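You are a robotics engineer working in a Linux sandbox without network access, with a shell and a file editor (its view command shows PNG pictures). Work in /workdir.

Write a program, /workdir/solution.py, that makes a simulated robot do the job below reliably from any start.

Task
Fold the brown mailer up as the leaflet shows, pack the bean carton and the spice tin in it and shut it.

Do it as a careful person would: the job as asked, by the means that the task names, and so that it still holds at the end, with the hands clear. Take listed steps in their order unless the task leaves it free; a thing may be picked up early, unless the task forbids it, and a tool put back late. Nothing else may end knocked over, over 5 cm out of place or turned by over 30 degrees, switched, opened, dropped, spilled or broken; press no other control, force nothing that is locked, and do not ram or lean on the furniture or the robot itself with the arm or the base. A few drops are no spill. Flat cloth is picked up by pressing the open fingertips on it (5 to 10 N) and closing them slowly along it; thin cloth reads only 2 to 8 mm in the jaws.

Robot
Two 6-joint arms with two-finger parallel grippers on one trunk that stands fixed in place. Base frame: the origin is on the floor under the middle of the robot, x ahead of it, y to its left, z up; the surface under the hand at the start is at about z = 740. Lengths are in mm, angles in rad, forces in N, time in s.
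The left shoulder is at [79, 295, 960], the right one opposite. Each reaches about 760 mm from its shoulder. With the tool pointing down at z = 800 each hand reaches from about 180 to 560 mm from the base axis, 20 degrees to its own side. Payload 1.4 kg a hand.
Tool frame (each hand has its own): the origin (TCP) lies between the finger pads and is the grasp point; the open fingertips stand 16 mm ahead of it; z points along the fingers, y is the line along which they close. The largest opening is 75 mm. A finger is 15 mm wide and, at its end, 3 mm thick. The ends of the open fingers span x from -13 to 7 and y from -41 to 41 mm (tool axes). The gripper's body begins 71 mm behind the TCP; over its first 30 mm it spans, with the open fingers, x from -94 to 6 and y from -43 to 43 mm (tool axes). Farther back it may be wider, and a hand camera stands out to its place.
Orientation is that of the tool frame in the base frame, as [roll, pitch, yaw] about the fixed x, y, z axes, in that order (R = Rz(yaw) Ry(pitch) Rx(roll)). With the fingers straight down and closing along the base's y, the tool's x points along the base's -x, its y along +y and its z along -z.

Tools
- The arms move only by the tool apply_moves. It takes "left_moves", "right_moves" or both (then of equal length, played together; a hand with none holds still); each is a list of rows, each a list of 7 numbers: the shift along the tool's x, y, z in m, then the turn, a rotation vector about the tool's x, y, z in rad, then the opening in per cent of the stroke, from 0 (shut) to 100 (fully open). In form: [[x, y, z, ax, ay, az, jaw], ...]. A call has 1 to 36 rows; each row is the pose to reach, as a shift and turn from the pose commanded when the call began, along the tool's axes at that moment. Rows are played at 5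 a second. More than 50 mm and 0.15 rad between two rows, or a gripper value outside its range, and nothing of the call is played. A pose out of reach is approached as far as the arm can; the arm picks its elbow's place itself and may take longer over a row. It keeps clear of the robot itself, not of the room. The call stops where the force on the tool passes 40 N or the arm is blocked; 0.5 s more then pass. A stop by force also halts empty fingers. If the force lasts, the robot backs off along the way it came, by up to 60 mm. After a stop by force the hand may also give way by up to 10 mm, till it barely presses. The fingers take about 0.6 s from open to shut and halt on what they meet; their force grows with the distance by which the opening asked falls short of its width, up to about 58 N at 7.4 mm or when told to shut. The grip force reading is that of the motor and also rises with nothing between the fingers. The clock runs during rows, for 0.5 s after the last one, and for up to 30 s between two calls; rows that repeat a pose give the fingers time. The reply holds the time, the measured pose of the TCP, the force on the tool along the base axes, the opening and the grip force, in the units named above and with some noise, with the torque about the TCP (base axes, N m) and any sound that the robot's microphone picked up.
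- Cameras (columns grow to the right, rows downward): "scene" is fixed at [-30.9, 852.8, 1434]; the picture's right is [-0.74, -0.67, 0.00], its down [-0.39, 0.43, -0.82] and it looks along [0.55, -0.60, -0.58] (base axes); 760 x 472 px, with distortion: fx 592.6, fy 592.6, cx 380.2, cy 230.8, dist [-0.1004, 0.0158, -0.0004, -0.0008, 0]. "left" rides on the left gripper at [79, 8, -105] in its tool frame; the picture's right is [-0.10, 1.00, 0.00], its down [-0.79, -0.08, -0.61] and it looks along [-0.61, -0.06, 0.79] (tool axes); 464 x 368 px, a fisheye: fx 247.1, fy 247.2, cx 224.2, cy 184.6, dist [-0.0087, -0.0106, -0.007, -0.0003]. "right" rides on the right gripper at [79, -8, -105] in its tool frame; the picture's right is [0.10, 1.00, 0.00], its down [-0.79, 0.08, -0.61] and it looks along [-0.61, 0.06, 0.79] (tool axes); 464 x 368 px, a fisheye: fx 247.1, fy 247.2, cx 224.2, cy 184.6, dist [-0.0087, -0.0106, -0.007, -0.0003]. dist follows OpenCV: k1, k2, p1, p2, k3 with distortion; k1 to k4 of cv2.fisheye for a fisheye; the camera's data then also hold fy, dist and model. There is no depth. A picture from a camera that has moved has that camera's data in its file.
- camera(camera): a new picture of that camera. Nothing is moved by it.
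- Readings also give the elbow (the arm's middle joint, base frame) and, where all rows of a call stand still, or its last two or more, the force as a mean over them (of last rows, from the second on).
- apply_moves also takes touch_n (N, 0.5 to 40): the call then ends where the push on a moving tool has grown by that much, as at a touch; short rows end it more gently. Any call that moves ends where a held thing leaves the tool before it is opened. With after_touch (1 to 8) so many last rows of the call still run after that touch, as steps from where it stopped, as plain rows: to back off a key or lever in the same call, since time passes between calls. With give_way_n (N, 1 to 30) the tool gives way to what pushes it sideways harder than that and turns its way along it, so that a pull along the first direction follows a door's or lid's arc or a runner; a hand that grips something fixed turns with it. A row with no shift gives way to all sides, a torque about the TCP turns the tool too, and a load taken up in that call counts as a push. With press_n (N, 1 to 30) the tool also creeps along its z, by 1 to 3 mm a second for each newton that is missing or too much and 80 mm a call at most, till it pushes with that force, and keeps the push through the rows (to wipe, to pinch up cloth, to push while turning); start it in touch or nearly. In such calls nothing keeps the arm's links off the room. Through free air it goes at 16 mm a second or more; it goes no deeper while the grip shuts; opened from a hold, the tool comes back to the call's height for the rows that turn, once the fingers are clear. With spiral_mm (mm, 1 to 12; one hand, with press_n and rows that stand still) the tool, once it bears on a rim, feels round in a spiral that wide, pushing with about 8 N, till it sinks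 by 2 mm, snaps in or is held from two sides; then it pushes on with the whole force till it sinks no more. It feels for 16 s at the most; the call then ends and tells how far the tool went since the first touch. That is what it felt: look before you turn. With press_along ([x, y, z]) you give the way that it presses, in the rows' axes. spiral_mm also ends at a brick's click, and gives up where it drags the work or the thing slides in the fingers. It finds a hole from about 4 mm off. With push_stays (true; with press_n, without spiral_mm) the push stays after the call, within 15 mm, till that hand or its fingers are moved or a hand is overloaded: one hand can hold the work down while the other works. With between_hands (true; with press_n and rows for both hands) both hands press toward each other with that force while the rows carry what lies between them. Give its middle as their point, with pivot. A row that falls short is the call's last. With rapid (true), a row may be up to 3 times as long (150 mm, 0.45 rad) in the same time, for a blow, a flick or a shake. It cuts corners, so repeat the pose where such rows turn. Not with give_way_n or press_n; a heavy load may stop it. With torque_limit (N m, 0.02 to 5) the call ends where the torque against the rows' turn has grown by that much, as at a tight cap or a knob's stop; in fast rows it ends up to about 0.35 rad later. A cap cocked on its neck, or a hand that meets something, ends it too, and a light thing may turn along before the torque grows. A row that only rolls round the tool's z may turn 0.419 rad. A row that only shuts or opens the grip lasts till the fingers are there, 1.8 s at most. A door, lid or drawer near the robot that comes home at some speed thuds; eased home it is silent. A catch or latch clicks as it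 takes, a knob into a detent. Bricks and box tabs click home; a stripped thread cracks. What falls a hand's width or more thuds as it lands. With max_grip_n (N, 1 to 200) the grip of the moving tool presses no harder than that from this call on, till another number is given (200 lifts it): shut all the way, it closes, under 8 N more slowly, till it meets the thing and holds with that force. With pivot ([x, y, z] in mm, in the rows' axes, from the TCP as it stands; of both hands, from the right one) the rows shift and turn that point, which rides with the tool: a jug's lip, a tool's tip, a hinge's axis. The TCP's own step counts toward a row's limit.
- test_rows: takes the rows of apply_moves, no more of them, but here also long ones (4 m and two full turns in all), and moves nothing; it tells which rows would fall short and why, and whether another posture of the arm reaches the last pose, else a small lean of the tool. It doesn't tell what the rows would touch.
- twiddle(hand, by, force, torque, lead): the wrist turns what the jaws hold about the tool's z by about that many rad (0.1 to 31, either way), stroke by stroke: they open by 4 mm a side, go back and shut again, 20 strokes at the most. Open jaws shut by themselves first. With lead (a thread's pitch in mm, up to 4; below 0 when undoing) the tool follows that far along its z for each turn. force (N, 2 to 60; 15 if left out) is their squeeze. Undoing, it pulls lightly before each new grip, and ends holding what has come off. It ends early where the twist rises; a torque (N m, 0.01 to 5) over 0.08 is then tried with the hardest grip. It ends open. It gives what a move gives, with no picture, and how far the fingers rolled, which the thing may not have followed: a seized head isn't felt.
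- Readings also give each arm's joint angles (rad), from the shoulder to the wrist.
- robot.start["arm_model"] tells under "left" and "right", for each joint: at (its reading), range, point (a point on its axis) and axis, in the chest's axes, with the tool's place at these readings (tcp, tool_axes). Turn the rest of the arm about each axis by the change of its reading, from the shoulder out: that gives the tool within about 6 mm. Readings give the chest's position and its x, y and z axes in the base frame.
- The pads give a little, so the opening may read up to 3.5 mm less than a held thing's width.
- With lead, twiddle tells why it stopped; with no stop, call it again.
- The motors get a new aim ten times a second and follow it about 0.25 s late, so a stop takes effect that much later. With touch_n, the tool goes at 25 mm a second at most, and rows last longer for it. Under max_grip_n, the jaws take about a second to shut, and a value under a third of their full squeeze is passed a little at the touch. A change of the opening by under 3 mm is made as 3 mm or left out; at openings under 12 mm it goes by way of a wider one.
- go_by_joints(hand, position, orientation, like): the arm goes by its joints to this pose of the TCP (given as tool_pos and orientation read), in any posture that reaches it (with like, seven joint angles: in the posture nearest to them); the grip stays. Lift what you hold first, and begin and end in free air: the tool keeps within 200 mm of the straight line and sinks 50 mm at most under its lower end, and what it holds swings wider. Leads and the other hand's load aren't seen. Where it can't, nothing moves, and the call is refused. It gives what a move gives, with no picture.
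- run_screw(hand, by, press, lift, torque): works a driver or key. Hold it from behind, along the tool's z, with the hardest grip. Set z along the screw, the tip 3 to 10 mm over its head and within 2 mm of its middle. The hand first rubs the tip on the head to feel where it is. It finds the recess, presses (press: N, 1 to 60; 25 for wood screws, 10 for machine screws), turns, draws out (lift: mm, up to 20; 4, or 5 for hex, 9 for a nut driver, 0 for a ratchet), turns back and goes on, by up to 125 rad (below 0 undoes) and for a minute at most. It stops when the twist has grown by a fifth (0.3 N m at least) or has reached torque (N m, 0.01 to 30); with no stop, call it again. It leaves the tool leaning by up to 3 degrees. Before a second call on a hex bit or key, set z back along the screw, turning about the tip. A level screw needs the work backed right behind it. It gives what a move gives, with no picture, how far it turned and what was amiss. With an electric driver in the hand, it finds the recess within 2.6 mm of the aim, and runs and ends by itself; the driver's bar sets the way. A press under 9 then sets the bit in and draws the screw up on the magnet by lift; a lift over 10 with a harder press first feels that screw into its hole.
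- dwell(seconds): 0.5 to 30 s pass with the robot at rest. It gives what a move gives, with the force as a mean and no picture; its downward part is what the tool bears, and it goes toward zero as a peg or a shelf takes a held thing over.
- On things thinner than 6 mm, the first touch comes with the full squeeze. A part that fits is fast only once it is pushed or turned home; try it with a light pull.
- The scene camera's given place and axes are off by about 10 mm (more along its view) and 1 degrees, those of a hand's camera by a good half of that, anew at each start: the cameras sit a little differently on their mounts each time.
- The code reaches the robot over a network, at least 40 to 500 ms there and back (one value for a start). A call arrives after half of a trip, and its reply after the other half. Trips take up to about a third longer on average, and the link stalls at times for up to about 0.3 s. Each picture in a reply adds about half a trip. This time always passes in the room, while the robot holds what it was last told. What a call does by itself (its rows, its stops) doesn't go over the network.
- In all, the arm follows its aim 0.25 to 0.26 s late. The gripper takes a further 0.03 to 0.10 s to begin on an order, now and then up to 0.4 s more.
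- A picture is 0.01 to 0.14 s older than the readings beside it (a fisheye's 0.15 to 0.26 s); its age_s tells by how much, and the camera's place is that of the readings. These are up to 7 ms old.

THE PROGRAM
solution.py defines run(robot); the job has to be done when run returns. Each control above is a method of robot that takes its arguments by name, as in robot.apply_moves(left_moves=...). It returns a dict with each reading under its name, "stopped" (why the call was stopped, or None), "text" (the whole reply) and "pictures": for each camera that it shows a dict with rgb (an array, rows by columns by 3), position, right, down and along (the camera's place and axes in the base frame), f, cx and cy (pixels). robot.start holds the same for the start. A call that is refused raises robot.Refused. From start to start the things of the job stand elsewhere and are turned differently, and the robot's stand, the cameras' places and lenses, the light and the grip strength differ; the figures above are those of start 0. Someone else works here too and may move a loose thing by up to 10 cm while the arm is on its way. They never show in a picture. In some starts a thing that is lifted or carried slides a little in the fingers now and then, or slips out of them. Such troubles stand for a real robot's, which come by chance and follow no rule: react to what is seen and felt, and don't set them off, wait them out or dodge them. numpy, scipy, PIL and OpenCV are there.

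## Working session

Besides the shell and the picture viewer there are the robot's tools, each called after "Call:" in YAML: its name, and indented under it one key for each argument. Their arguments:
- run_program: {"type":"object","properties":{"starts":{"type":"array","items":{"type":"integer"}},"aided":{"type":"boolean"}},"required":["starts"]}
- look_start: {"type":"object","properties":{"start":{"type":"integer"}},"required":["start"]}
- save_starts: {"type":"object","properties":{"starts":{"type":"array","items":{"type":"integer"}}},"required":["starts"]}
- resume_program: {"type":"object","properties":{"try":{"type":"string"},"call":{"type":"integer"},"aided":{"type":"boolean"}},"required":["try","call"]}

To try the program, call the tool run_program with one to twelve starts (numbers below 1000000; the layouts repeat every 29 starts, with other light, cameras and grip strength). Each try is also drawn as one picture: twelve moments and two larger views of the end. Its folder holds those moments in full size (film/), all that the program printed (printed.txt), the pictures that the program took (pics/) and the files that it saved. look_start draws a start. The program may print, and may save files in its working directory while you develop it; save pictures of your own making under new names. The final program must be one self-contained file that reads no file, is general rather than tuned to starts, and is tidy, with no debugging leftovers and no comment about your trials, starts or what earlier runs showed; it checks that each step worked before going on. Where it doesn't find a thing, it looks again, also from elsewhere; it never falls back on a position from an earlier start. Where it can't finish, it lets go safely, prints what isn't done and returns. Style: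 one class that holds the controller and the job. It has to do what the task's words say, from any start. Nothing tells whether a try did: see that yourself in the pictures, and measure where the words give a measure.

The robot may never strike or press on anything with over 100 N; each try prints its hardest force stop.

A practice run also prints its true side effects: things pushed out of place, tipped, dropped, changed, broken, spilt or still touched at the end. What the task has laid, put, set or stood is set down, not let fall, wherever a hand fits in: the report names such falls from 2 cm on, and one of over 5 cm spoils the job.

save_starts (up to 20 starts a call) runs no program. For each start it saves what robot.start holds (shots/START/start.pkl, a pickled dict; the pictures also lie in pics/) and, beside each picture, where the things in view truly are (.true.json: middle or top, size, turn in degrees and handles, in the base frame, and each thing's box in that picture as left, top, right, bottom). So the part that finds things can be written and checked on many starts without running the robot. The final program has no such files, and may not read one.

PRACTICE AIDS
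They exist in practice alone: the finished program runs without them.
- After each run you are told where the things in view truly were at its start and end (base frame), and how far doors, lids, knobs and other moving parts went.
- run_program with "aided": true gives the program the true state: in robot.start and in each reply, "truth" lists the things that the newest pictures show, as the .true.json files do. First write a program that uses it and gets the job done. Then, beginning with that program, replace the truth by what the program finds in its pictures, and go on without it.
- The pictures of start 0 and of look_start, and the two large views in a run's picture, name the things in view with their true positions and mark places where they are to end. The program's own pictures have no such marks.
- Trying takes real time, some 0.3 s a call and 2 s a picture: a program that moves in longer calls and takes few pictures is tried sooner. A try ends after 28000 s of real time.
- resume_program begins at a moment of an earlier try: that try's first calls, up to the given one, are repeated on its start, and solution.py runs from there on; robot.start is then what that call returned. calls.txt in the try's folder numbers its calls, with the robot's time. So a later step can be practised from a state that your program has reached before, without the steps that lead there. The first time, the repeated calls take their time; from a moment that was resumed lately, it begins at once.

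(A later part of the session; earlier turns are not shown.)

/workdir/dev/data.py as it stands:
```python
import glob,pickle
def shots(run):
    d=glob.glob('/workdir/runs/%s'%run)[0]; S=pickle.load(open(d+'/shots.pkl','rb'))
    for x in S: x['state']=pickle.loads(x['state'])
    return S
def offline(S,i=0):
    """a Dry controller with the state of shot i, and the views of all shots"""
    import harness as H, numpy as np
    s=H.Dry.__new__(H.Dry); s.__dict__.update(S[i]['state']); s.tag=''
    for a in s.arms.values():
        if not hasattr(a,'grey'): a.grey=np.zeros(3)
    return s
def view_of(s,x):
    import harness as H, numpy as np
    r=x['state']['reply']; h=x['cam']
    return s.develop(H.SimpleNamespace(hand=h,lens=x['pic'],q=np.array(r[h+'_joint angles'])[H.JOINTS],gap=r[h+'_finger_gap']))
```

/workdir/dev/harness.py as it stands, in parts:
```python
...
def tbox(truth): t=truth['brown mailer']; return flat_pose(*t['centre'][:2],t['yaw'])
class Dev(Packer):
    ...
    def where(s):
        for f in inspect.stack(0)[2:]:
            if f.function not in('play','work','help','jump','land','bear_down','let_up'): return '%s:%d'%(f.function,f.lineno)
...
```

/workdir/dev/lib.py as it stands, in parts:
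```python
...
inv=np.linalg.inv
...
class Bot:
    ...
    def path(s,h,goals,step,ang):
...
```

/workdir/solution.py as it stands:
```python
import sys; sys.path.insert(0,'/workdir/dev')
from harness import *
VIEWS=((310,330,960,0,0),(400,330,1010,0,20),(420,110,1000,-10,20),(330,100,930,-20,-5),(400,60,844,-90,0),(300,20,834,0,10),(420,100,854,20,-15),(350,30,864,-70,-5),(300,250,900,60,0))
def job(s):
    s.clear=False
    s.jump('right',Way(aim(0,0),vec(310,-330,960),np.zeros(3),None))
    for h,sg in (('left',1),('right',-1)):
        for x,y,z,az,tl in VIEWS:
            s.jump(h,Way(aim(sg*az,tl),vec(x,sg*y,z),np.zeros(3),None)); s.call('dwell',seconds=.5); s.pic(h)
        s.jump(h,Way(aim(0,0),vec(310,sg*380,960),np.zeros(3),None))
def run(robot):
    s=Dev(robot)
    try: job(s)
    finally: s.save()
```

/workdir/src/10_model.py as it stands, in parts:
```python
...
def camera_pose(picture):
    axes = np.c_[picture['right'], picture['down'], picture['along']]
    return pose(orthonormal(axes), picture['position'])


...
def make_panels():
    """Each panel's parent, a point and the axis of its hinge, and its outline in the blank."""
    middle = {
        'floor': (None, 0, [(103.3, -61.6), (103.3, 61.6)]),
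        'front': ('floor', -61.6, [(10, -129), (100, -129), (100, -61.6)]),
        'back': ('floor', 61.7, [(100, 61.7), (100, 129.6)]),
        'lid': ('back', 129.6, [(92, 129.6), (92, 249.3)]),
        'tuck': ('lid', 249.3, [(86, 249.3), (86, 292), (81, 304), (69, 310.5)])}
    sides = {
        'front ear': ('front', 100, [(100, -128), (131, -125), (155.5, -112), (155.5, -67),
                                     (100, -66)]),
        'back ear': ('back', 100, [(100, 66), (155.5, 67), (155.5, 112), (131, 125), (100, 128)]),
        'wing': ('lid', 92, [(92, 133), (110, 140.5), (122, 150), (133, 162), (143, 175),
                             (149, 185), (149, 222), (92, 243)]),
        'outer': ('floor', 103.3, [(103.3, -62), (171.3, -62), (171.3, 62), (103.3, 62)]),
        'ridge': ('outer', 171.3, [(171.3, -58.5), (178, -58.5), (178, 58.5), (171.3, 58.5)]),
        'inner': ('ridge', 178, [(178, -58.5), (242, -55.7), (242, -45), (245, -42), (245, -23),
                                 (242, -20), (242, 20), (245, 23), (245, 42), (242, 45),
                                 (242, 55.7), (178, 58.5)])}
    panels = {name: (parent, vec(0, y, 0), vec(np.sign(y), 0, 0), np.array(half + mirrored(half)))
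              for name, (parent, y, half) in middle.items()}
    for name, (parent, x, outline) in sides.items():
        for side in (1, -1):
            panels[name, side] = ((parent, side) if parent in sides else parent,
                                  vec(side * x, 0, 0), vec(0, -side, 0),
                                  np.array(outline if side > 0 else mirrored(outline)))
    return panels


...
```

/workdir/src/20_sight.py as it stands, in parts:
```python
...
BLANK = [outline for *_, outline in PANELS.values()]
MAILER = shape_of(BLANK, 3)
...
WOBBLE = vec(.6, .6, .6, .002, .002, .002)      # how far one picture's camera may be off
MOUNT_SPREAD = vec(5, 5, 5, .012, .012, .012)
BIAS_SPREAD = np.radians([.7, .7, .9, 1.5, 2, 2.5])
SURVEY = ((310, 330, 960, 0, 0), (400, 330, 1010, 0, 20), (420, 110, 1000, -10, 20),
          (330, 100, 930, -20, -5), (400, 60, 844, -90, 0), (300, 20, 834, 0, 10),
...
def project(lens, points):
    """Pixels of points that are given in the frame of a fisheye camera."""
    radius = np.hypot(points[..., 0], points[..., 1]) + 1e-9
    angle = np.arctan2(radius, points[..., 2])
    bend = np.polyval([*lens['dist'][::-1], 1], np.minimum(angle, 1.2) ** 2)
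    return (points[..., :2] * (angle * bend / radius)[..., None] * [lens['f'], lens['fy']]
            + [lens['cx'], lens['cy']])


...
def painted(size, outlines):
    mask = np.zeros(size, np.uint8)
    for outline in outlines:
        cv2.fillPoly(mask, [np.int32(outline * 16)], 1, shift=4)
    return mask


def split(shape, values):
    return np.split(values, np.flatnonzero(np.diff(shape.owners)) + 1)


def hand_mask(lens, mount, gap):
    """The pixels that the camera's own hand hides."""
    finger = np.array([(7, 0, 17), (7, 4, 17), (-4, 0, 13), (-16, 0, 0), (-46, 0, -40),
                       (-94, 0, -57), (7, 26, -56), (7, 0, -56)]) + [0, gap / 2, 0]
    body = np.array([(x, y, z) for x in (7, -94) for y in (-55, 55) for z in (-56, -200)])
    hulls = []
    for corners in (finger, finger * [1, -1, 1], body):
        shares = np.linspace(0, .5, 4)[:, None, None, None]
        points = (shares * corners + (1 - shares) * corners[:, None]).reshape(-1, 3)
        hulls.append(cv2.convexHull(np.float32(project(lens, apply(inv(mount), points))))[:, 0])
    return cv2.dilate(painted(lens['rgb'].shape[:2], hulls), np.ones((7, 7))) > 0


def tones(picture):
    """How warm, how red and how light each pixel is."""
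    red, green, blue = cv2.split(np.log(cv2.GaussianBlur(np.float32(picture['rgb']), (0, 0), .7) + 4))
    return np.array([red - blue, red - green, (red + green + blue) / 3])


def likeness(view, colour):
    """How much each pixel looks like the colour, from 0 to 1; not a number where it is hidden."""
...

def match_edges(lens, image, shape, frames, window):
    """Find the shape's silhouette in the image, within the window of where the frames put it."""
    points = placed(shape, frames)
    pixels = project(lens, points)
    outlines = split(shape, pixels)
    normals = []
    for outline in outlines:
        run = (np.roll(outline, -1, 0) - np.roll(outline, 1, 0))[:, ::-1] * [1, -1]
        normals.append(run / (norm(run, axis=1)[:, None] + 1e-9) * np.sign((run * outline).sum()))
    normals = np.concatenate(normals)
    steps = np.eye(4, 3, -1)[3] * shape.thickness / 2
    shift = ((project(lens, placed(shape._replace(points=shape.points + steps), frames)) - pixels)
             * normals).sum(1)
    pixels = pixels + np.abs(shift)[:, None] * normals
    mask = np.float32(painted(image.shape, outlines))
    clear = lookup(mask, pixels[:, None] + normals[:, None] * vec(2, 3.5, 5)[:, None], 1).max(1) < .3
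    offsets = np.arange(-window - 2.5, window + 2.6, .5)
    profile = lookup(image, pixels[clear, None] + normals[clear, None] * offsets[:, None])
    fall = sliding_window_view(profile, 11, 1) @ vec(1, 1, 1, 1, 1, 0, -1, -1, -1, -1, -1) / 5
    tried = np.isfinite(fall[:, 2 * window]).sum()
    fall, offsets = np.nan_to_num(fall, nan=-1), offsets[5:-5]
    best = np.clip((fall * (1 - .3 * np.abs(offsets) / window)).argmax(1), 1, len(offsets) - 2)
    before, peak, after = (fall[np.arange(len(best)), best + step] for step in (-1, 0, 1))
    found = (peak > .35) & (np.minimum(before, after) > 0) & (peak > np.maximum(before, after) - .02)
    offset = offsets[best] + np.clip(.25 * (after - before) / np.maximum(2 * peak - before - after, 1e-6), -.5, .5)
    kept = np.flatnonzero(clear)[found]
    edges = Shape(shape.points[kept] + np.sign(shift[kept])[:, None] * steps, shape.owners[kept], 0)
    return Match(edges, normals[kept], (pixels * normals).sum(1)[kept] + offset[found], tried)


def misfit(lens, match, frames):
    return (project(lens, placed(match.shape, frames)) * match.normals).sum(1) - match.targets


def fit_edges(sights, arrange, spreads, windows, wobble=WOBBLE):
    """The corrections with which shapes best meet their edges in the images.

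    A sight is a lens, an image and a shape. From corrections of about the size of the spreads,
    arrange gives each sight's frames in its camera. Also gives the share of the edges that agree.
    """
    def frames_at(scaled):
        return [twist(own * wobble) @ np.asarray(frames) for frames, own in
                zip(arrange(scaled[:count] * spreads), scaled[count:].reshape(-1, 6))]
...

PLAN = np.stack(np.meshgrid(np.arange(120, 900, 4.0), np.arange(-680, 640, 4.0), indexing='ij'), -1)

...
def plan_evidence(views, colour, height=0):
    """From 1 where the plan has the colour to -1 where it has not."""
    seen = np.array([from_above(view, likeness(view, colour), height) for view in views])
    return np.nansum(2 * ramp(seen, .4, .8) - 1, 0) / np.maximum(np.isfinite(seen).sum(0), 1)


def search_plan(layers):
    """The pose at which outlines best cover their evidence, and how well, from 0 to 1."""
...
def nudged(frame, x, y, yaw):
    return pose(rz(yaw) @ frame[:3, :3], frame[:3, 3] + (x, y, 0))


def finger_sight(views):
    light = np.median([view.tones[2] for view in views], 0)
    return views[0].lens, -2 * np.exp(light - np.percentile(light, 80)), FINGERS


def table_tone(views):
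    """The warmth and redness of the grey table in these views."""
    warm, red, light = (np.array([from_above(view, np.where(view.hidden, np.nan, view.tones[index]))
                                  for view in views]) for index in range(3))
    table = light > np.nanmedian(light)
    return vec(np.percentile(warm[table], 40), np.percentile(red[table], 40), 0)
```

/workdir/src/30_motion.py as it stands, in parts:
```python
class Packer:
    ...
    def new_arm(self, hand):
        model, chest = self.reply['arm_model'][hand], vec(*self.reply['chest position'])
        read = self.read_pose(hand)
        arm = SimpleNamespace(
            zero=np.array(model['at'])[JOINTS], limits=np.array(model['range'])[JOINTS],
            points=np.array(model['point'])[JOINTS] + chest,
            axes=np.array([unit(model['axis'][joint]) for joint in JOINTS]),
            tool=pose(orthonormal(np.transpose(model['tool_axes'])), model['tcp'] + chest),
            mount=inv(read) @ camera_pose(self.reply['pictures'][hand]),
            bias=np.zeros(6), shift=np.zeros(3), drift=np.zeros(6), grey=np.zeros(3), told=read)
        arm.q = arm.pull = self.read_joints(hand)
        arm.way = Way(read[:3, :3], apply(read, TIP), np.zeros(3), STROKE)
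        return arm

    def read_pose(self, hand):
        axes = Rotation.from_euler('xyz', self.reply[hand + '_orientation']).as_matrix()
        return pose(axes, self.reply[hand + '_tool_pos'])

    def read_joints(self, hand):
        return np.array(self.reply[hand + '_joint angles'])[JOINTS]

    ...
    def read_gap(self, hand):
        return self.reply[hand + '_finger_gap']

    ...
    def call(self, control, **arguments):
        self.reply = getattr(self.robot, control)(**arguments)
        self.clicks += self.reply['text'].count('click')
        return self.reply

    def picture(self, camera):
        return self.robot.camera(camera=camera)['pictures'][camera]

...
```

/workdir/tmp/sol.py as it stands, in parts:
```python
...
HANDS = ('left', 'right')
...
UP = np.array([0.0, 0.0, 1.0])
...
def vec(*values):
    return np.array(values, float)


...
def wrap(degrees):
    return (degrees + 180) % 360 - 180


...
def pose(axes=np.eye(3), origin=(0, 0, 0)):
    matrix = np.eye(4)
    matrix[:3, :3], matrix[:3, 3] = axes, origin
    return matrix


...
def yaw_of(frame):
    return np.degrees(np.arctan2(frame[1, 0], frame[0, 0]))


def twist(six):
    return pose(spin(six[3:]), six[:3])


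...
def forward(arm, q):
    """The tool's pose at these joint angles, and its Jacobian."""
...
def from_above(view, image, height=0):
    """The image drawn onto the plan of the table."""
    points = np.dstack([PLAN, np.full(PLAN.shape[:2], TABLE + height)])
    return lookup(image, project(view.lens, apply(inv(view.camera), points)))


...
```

View /workdir/tmp/m.png

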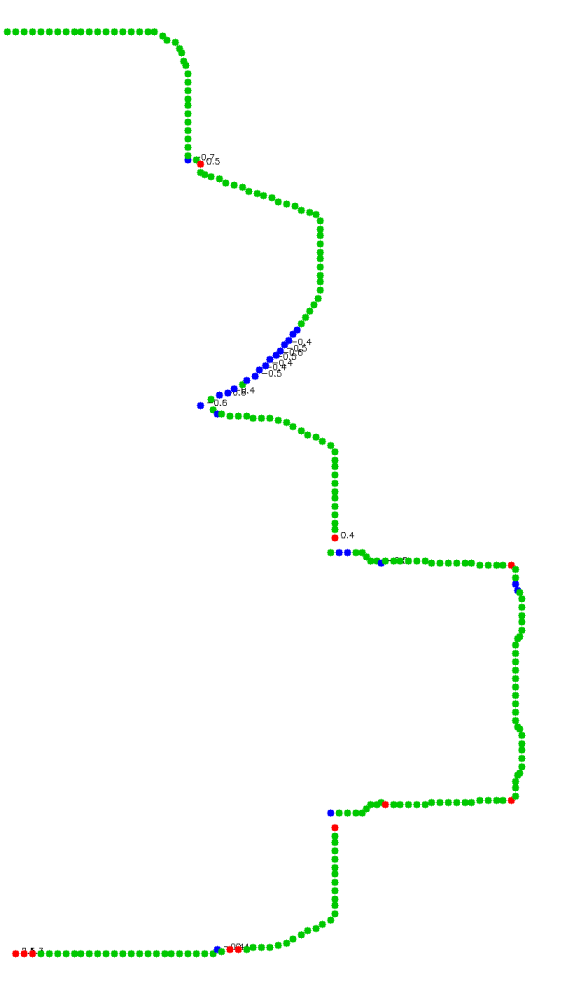

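```bash
cd /workdir && python3 - <<'E'
s=open('src/20_sight.py').read()
s=s.replace('''    bend = np.polyval([*lens['dist'][::-1], 1], np.minimum(angle, 1.2) ** 2)
    return (points[..., :2] * (angle * bend / radius)[..., None] * [lens['f'], lens['fy']]
            + [lens['cx'], lens['cy']])''','''    focus, column, row, *bends = lens
    bend = np.polyval([*bends[::-1], 1], np.minimum(angle, 1.2) ** 2)
    return points[..., :2] * (focus * angle * bend / radius)[..., None] + [column, row]''')
s=s.replace("def hand_mask(lens, mount, gap):","def hand_mask(size, lens, mount, gap):").replace("painted(lens['rgb'].shape[:2], hulls)","painted(size, hulls)")
s=s.replace("def tones(picture):","def tones(rgb):").replace("np.float32(picture['rgb'])","np.float32(rgb)")
s=s.replace("def match_edges(lens, image, shape, frames, window):","def match_edges(image, shape, lens, frames, window):")
s=s.replace("def misfit(lens, match, frames):","def misfit(match, lens, frames):")
a=s.index('def fit_edges'); b=s.index('PLAN = np.stack')
s=s[:a]+'''def fit_edges(sights, arrange, spreads, windows):
    """The corrections with which shapes best meet their edges in the images.

    A sight is an image and a shape. From corrections of about the size of the spreads, arrange
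    gives each sight's lens and its frames in the camera. Also gives the share of edges that agree.
    """
    def setups(scaled):
        return [(lens, twist(wobble * WOBBLE) @ np.asarray(frames)) for (lens, frames), wobble in
                zip(arrange(scaled[:count] * spreads), scaled[count:].reshape(-1, 6))]

    def misfits(scaled):
        return np.concatenate([misfit(match, *setup) for match, setup in zip(matches, setups(scaled))])

    count = len(spreads)
    scaled = np.zeros(count + 6 * len(sights))
    nudges = block_diag(np.eye(count), np.tile(np.eye(6), len(sights))) / 100
    for window in windows:
        matches = [match_edges(*sight, *setup, window) for sight, setup in zip(sights, setups(scaled))]
        errors = misfits(scaled)
        slopes = np.array([misfits(scaled + nudge) - errors for nudge in nudges]).T * 100
        ends = np.cumsum([len(match.targets) for match in matches])[:-1]
        slopes = np.c_[slopes[:, :count], block_diag(*np.split(slopes[:, count:], ends))]
        step, scatter = np.zeros(len(scaled)), max(.5, window / 5)
        for width in (3, 2, 1, 1):
            left = errors + slopes @ step
            weighted = slopes.T / (4 * scatter ** 2 * (1 + (left / width / scatter) ** 2))
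            step = -np.linalg.solve(weighted @ slopes + np.eye(len(step)), weighted @ errors + scaled)
        scaled = scaled + step
    fit_edges.last = scaled, left
    return scaled[:count] * spreads, (np.abs(left) < 1).sum() / max(40, sum(m.tried for m in matches))


'''+s[b:]
s=s.replace("return views[0].lens, -2 * np.exp","return -2 * np.exp")
s=s.replace("MOUNT_SPREAD = vec(5, 5, 5, .012, .012, .012)\nBIAS_SPREAD = np.radians([.7, .7, .9, 1.5, 2, 2.5])\n",
"""MOUNT_SPREAD = vec(5, 5, 5, .008, .008, .008)
ARM_SPREAD = np.r_[np.radians([.6, .7, .7, 3.5, 1.5, 2.5]), 2.5, 2.5, 2.5, MOUNT_SPREAD, 2.5, 1.5, 1.5, .004]
HOME = np.radians([-6, 6, 99, 76, 90, -6])      # a posture in which the readings are nearly true
""")
s+='''

def corrected(arm, change):
    """The arm with corrections to its joints' zeros, its place, its camera's mount and its lens."""
    bias, offset, mount, lens = np.split(change, [6, 9, 15])
    offset = offset + (forward(arm, HOME + arm.bias)[0] - forward(arm, HOME + arm.bias + bias)[0])[:3, 3]
    return SimpleNamespace(**{**vars(arm), 'bias': arm.bias + bias, 'offset': arm.offset + offset,
                              'shift': arm.offset + offset, 'mount': twist(mount) @ arm.mount,
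                              'lens': arm.lens + np.r_[lens, 0, 0, 0]})


def camera_at(arm, q):
    return pose(origin=arm.offset) @ forward(arm, q + arm.bias)[0] @ arm.mount
'''
open('src/20_sight.py','w').write(s)
s=open('src/30_motion.py').read()
s=s.replace("        read = self.read_pose(hand)\n","        read, picture = self.read_pose(hand), self.reply['pictures'][hand]\n")
s=s.replace("""            mount=inv(read) @ camera_pose(self.reply['pictures'][hand]),
            bias=np.zeros(6), shift=np.zeros(3), drift=np.zeros(6), grey=np.zeros(3), told=read)""","""            mount=inv(read) @ camera_pose(picture), grey=np.zeros(3),
            lens=vec(picture['f'], picture['cx'], picture['cy'], *picture['dist']),
            bias=np.zeros(6), offset=np.zeros(3), shift=np.zeros(3), drift=np.zeros(6), told=read)""")
open('src/30_motion.py','w').write(s)
s=open('dev/data.py').read()
s=s.replace("        if not hasattr(a,'grey'): a.grey=np.zeros(3)","        if not hasattr(a,'grey'): a.grey=np.zeros(3)\n        if not hasattr(a,'lens'): p=S[0]['pic']; a.offset=np.zeros(3); a.lens=np.r_[p['f'],p['cx'],p['cy'],p['dist']]").replace("lens=x['pic']","rgb=x['pic']['rgb']")
open('dev/data.py','w').write(s)
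s=open('src/10_model.py').read()
s=s.replace("(110, 140.5), (122, 150), (133, 162), (143, 175),","(110, 140.2), (122.3, 149.5), (133.3, 161.5), (143, 174.8),")
open('src/10_model.py','w').write(s)
E
cat > src/40_look.py <<'E'

    # ---- Looking

    def view(self, hand):
        """A picture from the hand at rest."""
        self.call('dwell', seconds=.5)
        return self.develop(SimpleNamespace(hand=hand, rgb=self.picture(hand)['rgb'],
                                            q=self.read_joints(hand), gap=self.read_gap(hand)))

    def develop(self, view):
        """Give the view its camera's pose and its colours, as far as the hand is known."""
        arm = self.arms[view.hand]
        view.lens, view.camera = arm.lens, camera_at(arm, view.q)
        view.hidden = hand_mask(view.rgb.shape[:2], arm.lens, arm.mount, view.gap)
        view.tones = tones(view.rgb) - arm.grey[:, None, None]
        return view

    def calibrate(self, views):
        """Learn from views of the flat blank where it lies and where the hands truly are."""
        def arms_with(change):
            return {hand: corrected(self.arms[hand], own)
                    for hand, own in zip(HANDS, np.split(change[3:], 2))}

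        def arrange(change):
            arms, blank = arms_with(change), nudged(box, *change[:3]) @ pose(origin=1.5 * UP)
            return ([(arm.lens, [inv(arm.mount)]) for arm in arms.values()]
                    + [(arms[view.hand].lens, [inv(camera_at(arms[view.hand], view.q)) @ blank])
                       for view in views])

        sights = []
        for hand, arm in self.arms.items():
            own = [view for view in views if view.hand == hand]
            sights.append(finger_sight(own))
            change, _ = fit_edges(sights[-1:], lambda change: [(arm.lens, [inv(twist(change) @ arm.mount)])],
                                  MOUNT_SPREAD, (28, 14, 7, 3))
            arm.mount = twist(change) @ arm.mount
            arm.grey = arm.grey + table_tone([self.develop(view) for view in own])
        views = [self.develop(view) for view in views]
        box, self.score = search_plan([(plan_evidence(views, 'brown'), BLANK)])
        self.first = box
        sights += [(likeness(view, 'brown'), MAILER) for view in views]
        change, agreed = fit_edges(sights, arrange, np.r_[30, 30, 6, ARM_SPREAD, ARM_SPREAD],
                                   (36, 24, 16, 10, 6, 3, 3))
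        self.box, self.arms = nudged(box, *change[:3]), arms_with(change)
        return agreed
E
cd tmp && cat > v3.py <<'E'
import sys,time; sys.path.insert(0,'/workdir/dev')
from harness import *
from data import *
np.set_printoptions(precision=1,formatter={'float':lambda x:'%4.1f'%x}); W=[]
for st in map(int,sys.argv[1:]):
    S=shots('105_start%d'%st); s=offline(S); M=tbox(S[-1]['truth']); t0=time.time()
    V=[view_of(s,x) for x in S]; ag=s.calibrate(V); sc=fit_edges.last[0]; w=sc[41:].reshape(-1,6); W.append(w)
    e=lambda B:vec(*(B-M)[:2,3],wrap(yaw_of(B)-yaw_of(M)))
    print('%2d'%st,'%.2f %.2f'%(s.score,ag),e(s.box),'wob %3.0f pri %2.0f'%((w**2).sum(),(sc[:41]**2).sum()),*[np.r_[np.degrees(a.bias),a.lens[0]-247.1] for a in s.arms.values()],'%.1fs'%(time.time()-t0))
    pickle.dump((s.arms,s.box),open('cal%d.pkl'%st,'wb'))
print(np.c_[np.mean(W,0),np.std(W,0)])
E
python3 v3.py 1 4 34 7 42 15 17 21 24 26 27 16
```

```text
 1 0.67 0.85 [-2.2 -2.9 -0.1] wob  52 pri 16 [ 0.3  0.0 -0.3 -0.4  1.4  1.7 -1.7] [ 0.0  0.6 -0.3  5.3  0.2  2.2 -2.4] 4.1s
 4 0.78 0.81 [-2.5  1.5 -0.5] wob  97 pri 14 [ 0.1 -0.2  0.1 -1.4 -1.3  1.1  1.4] [ 0.1  0.3  0.3 -0.2  0.9 -3.4 -2.2] 3.7s
34 0.87 0.82 [-1.0  1.7 -0.5] wob  76 pri 14 [-0.2  0.0 -0.1 -1.3 -0.9  1.6  0.1] [ 0.2  0.1  0.6 -2.6  1.8 -0.0  0.1] 3.8s
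 7 0.78 0.80 [-1.2 -1.2 -0.3] wob  79 pri 24 [ 0.1 -0.6 -0.1  2.5 -1.4 -2.5 -0.4] [-0.7  0.8 -0.2 -0.6 -1.4  2.0 -3.0] 3.9s
42 0.92 0.80 [-2.7  0.6  0.4] wob  74 pri 23 [-0.4  0.8  0.1 -0.4 -0.4 -0.5 -1.8] [-0.1 -0.7  1.0 -0.1 -1.4 -2.7 -1.5] 3.6s
15 0.71 0.83 [-0.2  0.6  0.2] wob  67 pri 26 [-0.1  0.5 -0.8 -1.2 -0.3  3.2  0.3] [-0.6 -0.6  0.7 -0.3 -2.6  1.8  0.2] 3.7s
17 0.69 0.79 [-0.6 -2.7 -0.3] wob 118 pri 22 [ 0.1  0.1  0.1 -1.4 -0.1 -1.8  0.0] [ 0.8 -0.5 -0.2  7.9  0.1  0.7  1.0] 3.7s
21 0.76 0.80 [-0.8 -0.8  0.0] wob  78 pri 17 [ 0.0  0.7  0.2 -3.1  0.9  2.4 -0.1] [ 0.3 -0.0  1.0  2.2  1.1  3.9 -0.1] 4.6s
24 0.62 0.81 [-2.5  2.0  0.5] wob 112 pri 29 [-0.1  1.3 -0.3  3.1 -0.3 -0.4 -2.6] [ 0.4 -0.2 -0.2 -2.6  0.7  3.5 -2.2] 4.0s
26 0.78 0.84 [-2.9  0.4  0.7] wob  52 pri 17 [ 0.1  0.4  0.3 -2.7  1.0  3.6 -2.0] [-0.2 -0.0 -0.1 -0.3 -1.1  1.7 -2.3] 4.0s
27 0.58 0.84 [ 0.6  0.7 -0.2] wob  78 pri 20 [-0.1  0.6 -0.3 -3.5  0.8  3.1 -0.4] [-0.1 -0.3  0.4  3.0  0.4 -2.6  0.4] 4.3s
16 0.92 0.80 [-1.9  0.5 -0.1] wob  75 pri 21 [-0.5  0.8  0.5 -0.9 -0.8  1.1 -2.7] [ 0.2 -0.3  0.4  0.1 -0.1 -0.1 -1.4] 4.1s
[[-0.2  0.9  0.1 -0.7  0.0  0.1  0.3  0.4  0.4  0.1  0.2  0.2]
 [ 0.5  0.6  0.1 -0.6  0.1 -0.2  0.7  0.7  0.4  0.2  0.3  0.2]
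 [-0.1 -0.1  0.2  0.8  0.0  0.5  0.4  0.5  0.2  0.5  0.5  0.6]
 [-0.2 -0.0  0.4  0.3 -0.1  0.6  0.3  0.3  0.3  0.5  0.5  0.4]
 [ 0.6  0.3  1.0 -0.5  1.4 -0.1  0.3  0.3  0.4  0.5  0.4  0.5]
 [ 0.1 -0.6 -0.7  0.9 -0.9 -0.8  0.3  0.3  0.5  0.5  0.5  0.5]
 [ 0.4 -0.3 -0.1 -0.2  0.3 -0.2  0.5  0.3  0.2  0.4  0.3  0.5]
 [-1.1  0.9 -0.5 -0.9 -1.8 -1.4  0.5  1.0  0.6  0.8  0.4  0.6]
 [ 0.0 -1.4 -0.1  1.5  0.0  0.9  0.4  0.6  0.5  0.6  0.4  0.7]
 [ 0.2  0.4 -0.8 -0.5  0.3 -0.2  0.5  0.4  0.6  0.4  0.5  0.6]
 [ 0.3  0.0  0.7 -0.3  0.7  0.5  0.4  0.2  0.5  0.3  0.6  0.5]
 [-1.2 -0.5 -0.1  1.1 -0.8 -0.5  0.4  0.3  0.5  0.4  0.5  0.7]
 [ 0.1 -0.0  0.4  0.2  0.3 -0.7  0.5  0.4  0.3  0.6  0.4  0.5]
 [-0.7  0.3  1.0 -0.8 -1.3  0.2  0.4  0.4  0.6  0.6  0.4  0.6]
 [ 0.1 -0.7 -0.4  1.2  0.7  0.5  0.3  0.4  0.6  0.6  0.4  0.6]
 [-0.4 -0.1  0.4 -0.4 -0.1  0.6  0.3  0.5  0.5  0.4  0.4  0.6]
 [ 1.2  0.3 -0.6 -0.6  1.1  1.2  0.5  0.6  0.5  0.5  0.7  0.6]
 [ 0.5 -0.3 -0.8  0.7  0.6 -0.9  0.4  1.0  0.9  1.1  0.5  0.7]
 [-0.1  0.4 -0.6 -0.5 -0.2  0.6  0.4  0.6  0.6  0.5  0.4  0.5]
 [-0.3 -0.0  0.6 -0.2 -0.4 -0.7  0.6  0.4  0.8  0.3  0.6  0.7]]
```

```bash
cd /workdir/tmp && cat > v9.py <<'E'
import sys,time,warnings; sys.path.insert(0,'/workdir/dev'); warnings.simplefilter('ignore')
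from harness import *
from data import *
ims=[]
for st in map(int,sys.argv[1:]):
    S=shots('105_start%d'%st); s=offline(S); s.arms,s.box=pickle.load(open('cal%d.pkl'%st,'rb')); V=[view_of(s,x) for x in S]
    R=np.nanmedian([np.dstack([from_above(v,np.where(np.isnan(likeness(v,'brown')),np.nan,v.rgb[...,c])) for c in (2,1,0)]) for v in V],0)
    e=plan_evidence(V,'brown')
    G=[]
    for v in V:
        L=from_above(v,np.where(v.hidden,np.nan,v.tones[2])); G.append(np.abs(np.gradient(L)[0]))
    g=np.nanmedian(G,0)
    gr=lambda a:np.dstack([np.clip(np.nan_to_num(a),0,255)]*3)
    ims.append(np.vstack([np.nan_to_num(R)[::-1,::-1],gr(e*120+128)[::-1,::-1],gr(g*3000)[::-1,::-1]]).astype(np.uint8))
cv2.imwrite('m.png',np.vstack([np.hstack(ims[i:i+6]) for i in range(0,len(ims),6)]))
E
python3 v9.py 1 4 34 7 42 15 17 21 24 26 27 16
```

```text
(no output)
```

View /workdir/tmp/m.png

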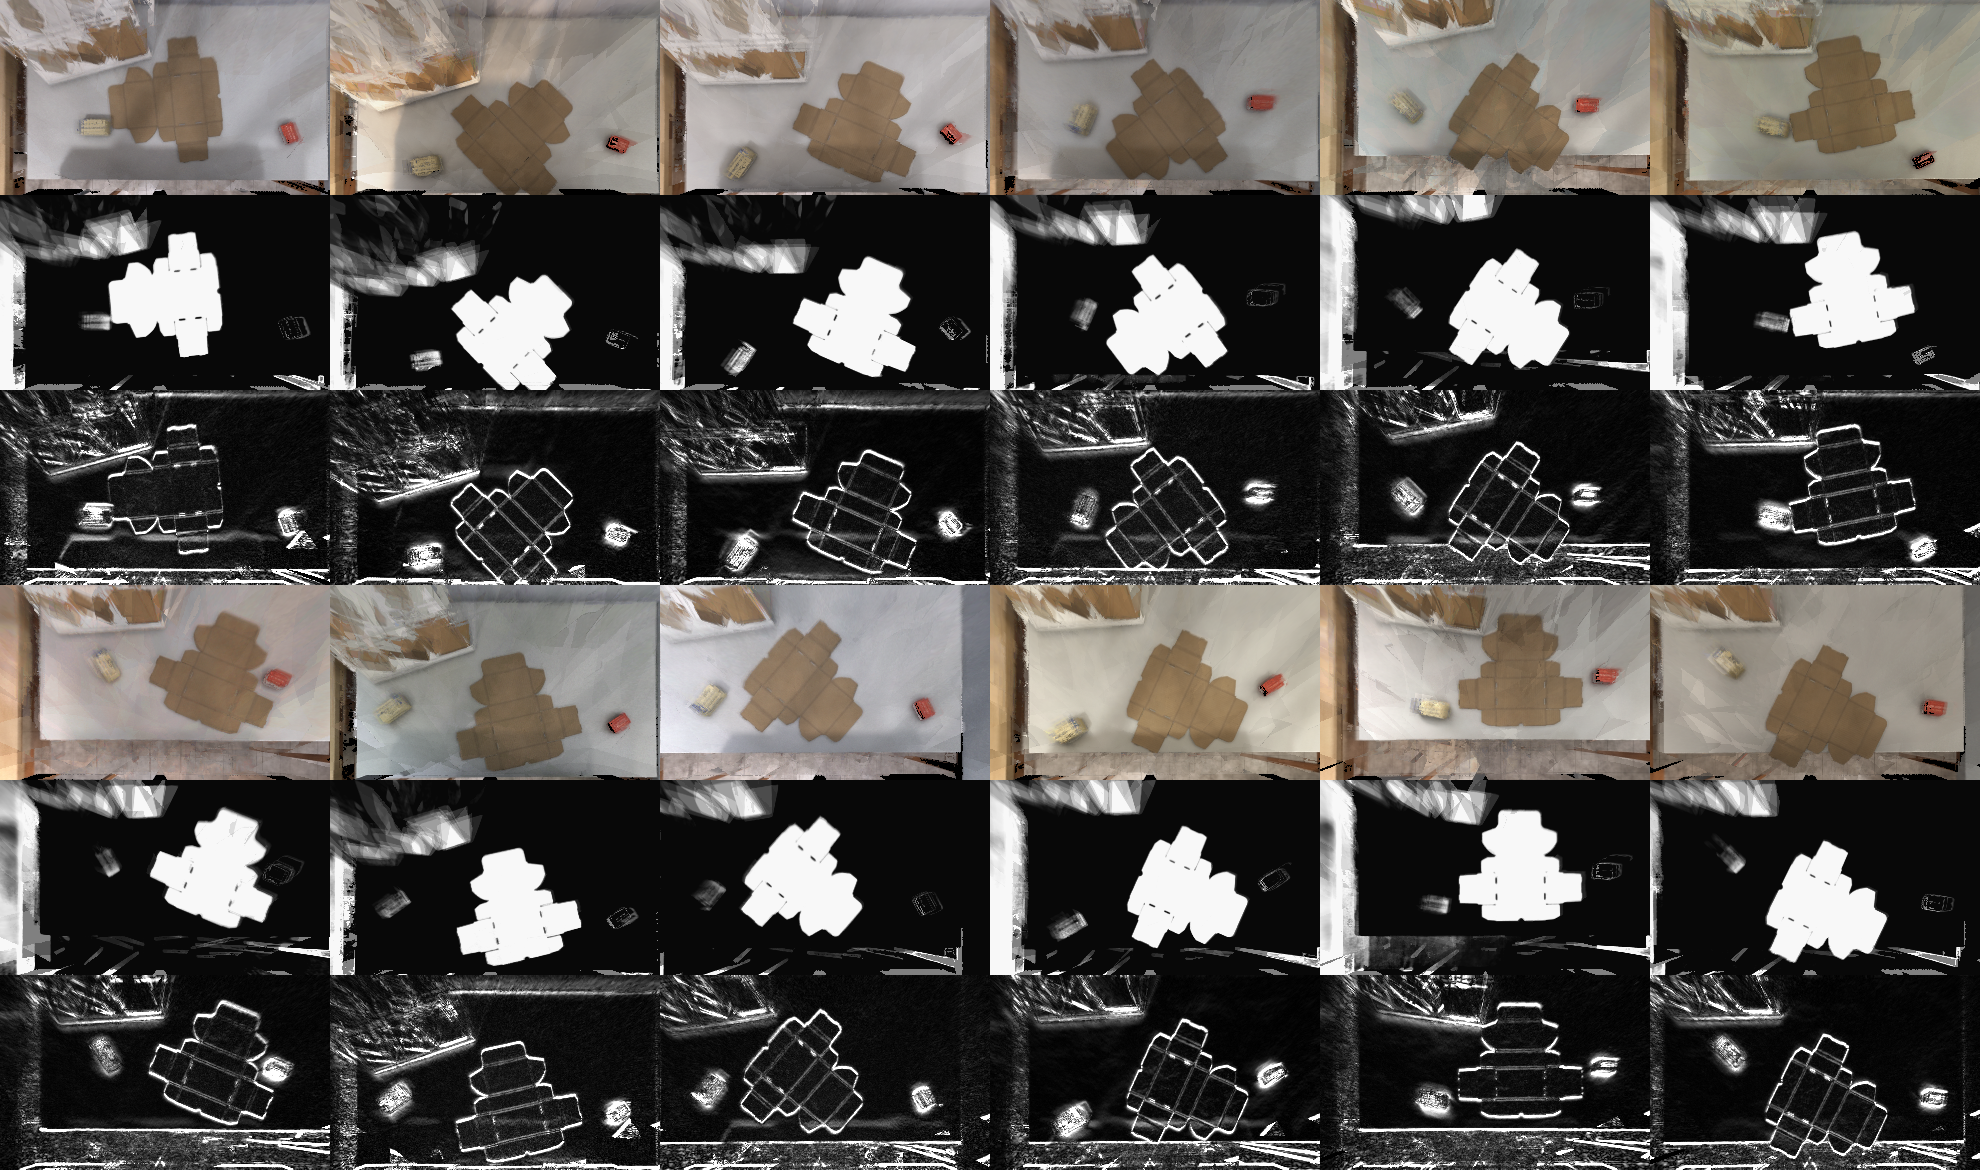

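```bash
cd /workdir; sed -n 3,40p runs/084*/solution.py; cut -c1-150 runs/084*/trace.txt | head -70
```

```text
def job(s):
    goal=flat_pose(385,-40,-180)
    for i in range(3):
        turn=wrap(-180-yaw_of(s.box))
        if abs(turn)<4 and norm((goal-s.box)[:2,3])<10: break
        s.slide((('front ear',-1),('wing',1)),goal); s.peek()
    assert abs(wrap(-180-yaw_of(s.box)))<10
    s.assign('right')
    s.jump('right',s.way(across(0),(0,320,70)))
    s.jump('left',s.way(across(-55),(0,-50,70)))
    s.pin(across(-55),0,-36,22)
    for i in range(3):
        s.pry(across(0),(0,310.5),(0,-1),(0,61.7),7,1.6,38,.7); s.folds.update(tfolds(s.truth))
        f=s.folds
        if 250*np.sin(np.radians(f['back']))+180*np.sin(np.radians(f['lid']))+61*np.sin(np.radians(f['tuck']))>12: break
    s.raise_back(151)
    s.unpin(20); s.help(s.way(across(-55),(0,-170,40))); s.peek()
    s.folds.update(tfolds(s.truth))
    s.assign('left')
    s.help(s.way(across(30,30),(0,190,170)),s.way(across(10,45),(0,170,280)),s.way(across(0,45),(0,0,280)),s.way(across(0,40),(20,5,150)),s.way(across(0,40),(20,14,50)))
    s.pin(across(0,40),20,14,26)
    for i in range(6):
        s.pry(across(0,20),(22,-129),(0,1),(0,-61.6),15,5.5,30); s.folds.update(tfolds(s.truth))
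        if s.folds['front']>5: break
    else: return
    s.raise_front(151)
    s.unpin(100); s.peek()
def run(robot): guard(resume(robot,'075',39),job)
[41] slide:445 l(-173 -81 20.0) F(1 0 2) | 376 -12 741 -94 
   land left 2.7 [-4.  2. 18.]
[49] slide:445 r(144 139 19.7) F(-1 -1 1) | 376 -12 741 -94 
   land right 4.7 [-0.  1. 10.]
[58] slide:450 l(-170 -81 -0.8) F(-8 -8 18) r(133 139 -0.8) F(8 0 10) | 376 -12 741 -94 
[59] slide:450 l(-174 -78 -1.0) F(1 -13 18) r(146 126 -0.6) F(-5 7 7) | 376 -12 741 -94 
[60] slide:450 l(-173 -33 -1.1) F(0 -9 16) r(166 95 0.3) F(-3 6 10) | 377 -16 742 -108 
[61] slide:450 l(-171 -15 -0.5) F(-4 -15 18) r(181 64 -0.2) F(-3 7 8) | 371 -19 742 -114 
[62] slide:450 l(-159 18 -0.8) F(-6 -14 18) r(193 18 -0.1) F(-0 6 8) | 364 -28 742 -130 
[63] slide:450 l(-147 40 -0.5) F(-8 -16 18) r(196 -17 -0.1) F(1 6 9) | 357 -24 742 -138 
[64] slide:450 l(-131 74 -0.8) F(-10 -15 18) r(192 -52 -0.1) F(2 6 13) | 357 -24 742 -151 
[65] slide:450 l(-108 98 -0.1) F(-12 -15 18) r(179 -85 0.5) F(2 5 6) | 351 -20 742 -162 
[66] slide:450 l(-98 108 -0.5) F(-12 -13 18) r(174 -94 -0.5) F(2 6 7) | 352 -21 742 -167 
[67] slide:454 l(-57 177 60.4) F(0 0 -1) | 368 -30 742 -173 
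[68] slide:454 r(171 -92 59.2) F(-0 0 -1) | 369 -29 742 -174 
[70] slide:445 l(-170 -82 19.8) F(-0 -1 0) | 369 -29 742 -174 
   land left 3.7 [ 2. -0. 12.]
[77] slide:445 r(149 147 19.2) F(1 1 1) | 369 -29 742 -174 
     ! right near-robot 146
   land right 1.7 [-1. -1. 10.]
[81] slide:450 l(-166 -73 -0.9) F(-8 -2 5) r(141 143 -0.7) F(9 2 13) | 369 -29 742 -174 
     ! right near-robot 161
[82] slide:450 l(-164 -67 -2.1) F(8 -12 17) r(140 144 -0.8) F(10 -1 16) | 369 -29 742 -174 
     ! right near-robot 167
[83] slide:454 l(-192 -40 60.9) F(-0 1 -1) | 369 -29 742 -174 
     ! right near-robot 166
[84] slide:454 r(116 132 59.2) F(-1 1 -0) | 369 -29 742 -174 
[86] slide:445 l(-167 -80 18.9) F(0 -1 0) | 369 -29 742 -174 
     ! right near-robot 170
   land left 4.2 [-1.  1. 12.]
[93] slide:445 r(148 146 21.6) F(-0 -0 0) | 369 -29 742 -174 
     ! right near-robot 147
   land right 1.0 [-2. -0. 20.]
[98] slide:450 l(-167 -74 -0.0) F(-9 -5 8) r(131 141 -1.1) F(6 1 6) | 369 -29 742 -174 
     ! right near-robot 165
[99] slide:450 l(-170 -68 -1.1) F(8 -12 15) r(108 138 -0.3) F(3 1 1) | 374 -26 742 -174 
[100] slide:454 l(-189 -43 60.0) F(-1 1 -0) | 379 -30 742 -175 
[101] slide:454 r(114 134 58.2) F(-0 -1 -1) | 379 -30 742 -175 
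[104] pin:424 l(3 -38 19.0) F(1 -2 2) | 379 -30 742 -175 
   land left 2.3 [-2.  2.  5.]
[109] pin:425 l(-0 -36 -1.1) F(1 0 14) | 379 -30 741 -176 
[110] pin:425 l(3 -37 -3.4) F(-1 -3 20) | 379 -30 741 -176 
[111] pry:471 r(7 321 24.8) F(-1 -0 2) | 379 -30 741 -176 
   land right 3.7 [-3.  0. 14.]
[118] pry:473 r(2 311 1.4) F(-2 2 0) | 379 -30 741 -176 
[119] pry:475 r(4 309 -0.9) F(0 10 12) | 379 -30 741 -176 
[120] pry:484 r(-0 237 145.3) F(2 1 -0) | 379 -30 741 -176 lid=3
[121] pry:486 r(2 321 158.4) F(-3 -0 -1) | 379 -30 741 -176 
[122] pry:471 r(7 322 25.2) F(1 -0 2) | 379 -30 741 -176 
   land right 3.8 [-2.  0. 10.]
[128] pry:473 r(2 313 1.6) F(-2 3 -1) | 379 -30 741 -176 
[129] pry:475 r(4 310 -1.3) F(2 9 13) | 379 -30 741 -176 
[130] pry:484 r(1 245 147.5) F(2 3 2) | 379 -30 741 -176 back=10 lid=40 tuck=6
[131] pry:486 r(1 319 159.3) F(-2 -1 -0) | 379 -30 741 -176 back=-0 lid=10 tuck=1
[132] raise_back:519 r(2 336 57.5) F(1 -3 1) | 379 -30 741 -176 
   land right 2.6 [-3.  1.  5.]
[138] raise_back:521 r(1 284 2.4) F(-2 2 -2) | 379 -30 741 -176 
[140] raise_back:528 r(4 11 45.2) F(2 1 8) | 379 -30 741 -176 back=42 wingL=-8 lid=139 wingR=-7
[141] crease_wall:509 r(4 10 42.2) F(2 5 13) | 379 -30 741 -176 wingL=-11 lid=141 tuck=-5 wingR=-11
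[142] crease_wall:509 r(4 8 37.1) F(2 7 17) | 379 -30 741 -176 back=44 wingL=-16 lid=142 tuck=-15 wingR=-16
[143] crease_wall:509 r(4 5 29.3) F(2 4 15) | 379 -30 741 -176 back=51 wingL=-19 tuck=-33 wingR=-19
[144] crease_wall:511 r(4 94 57.8) F(-0 1 2) | 379 -30 741 -176 back=18 wingL=-6 lid=112 tuck=-13 wingR=-6
[145] raise_back:530 r(-6 150 68.6) F(2 -1 1) | 379 -30 741 -176 lid=86
[146] unpin:434 l(1 -33 23.5) F(-1 -1 -2) | 379 -30 741 -176 
[147] job:19 l(-1 -169 40.4) F(-0 -1 -1) | 379 -30 741 -176 
[148] job:22 r(27 18 45.0) F(-0 0 1) | 379 -30 741 -176 
[149] pin:424 r(26 18 17.9) F(1 -1 0) | 379 -30 741 -176 
   land right 1.2 [-6. -2. 13.]
[154] pin:425 r(21 14 -0.0) F(5 1 26) | 384 -28 741 -176 
[155] pin:425 r(21 16 -1.2) F(5 -0 26) | 384 -28 741 -176 
```

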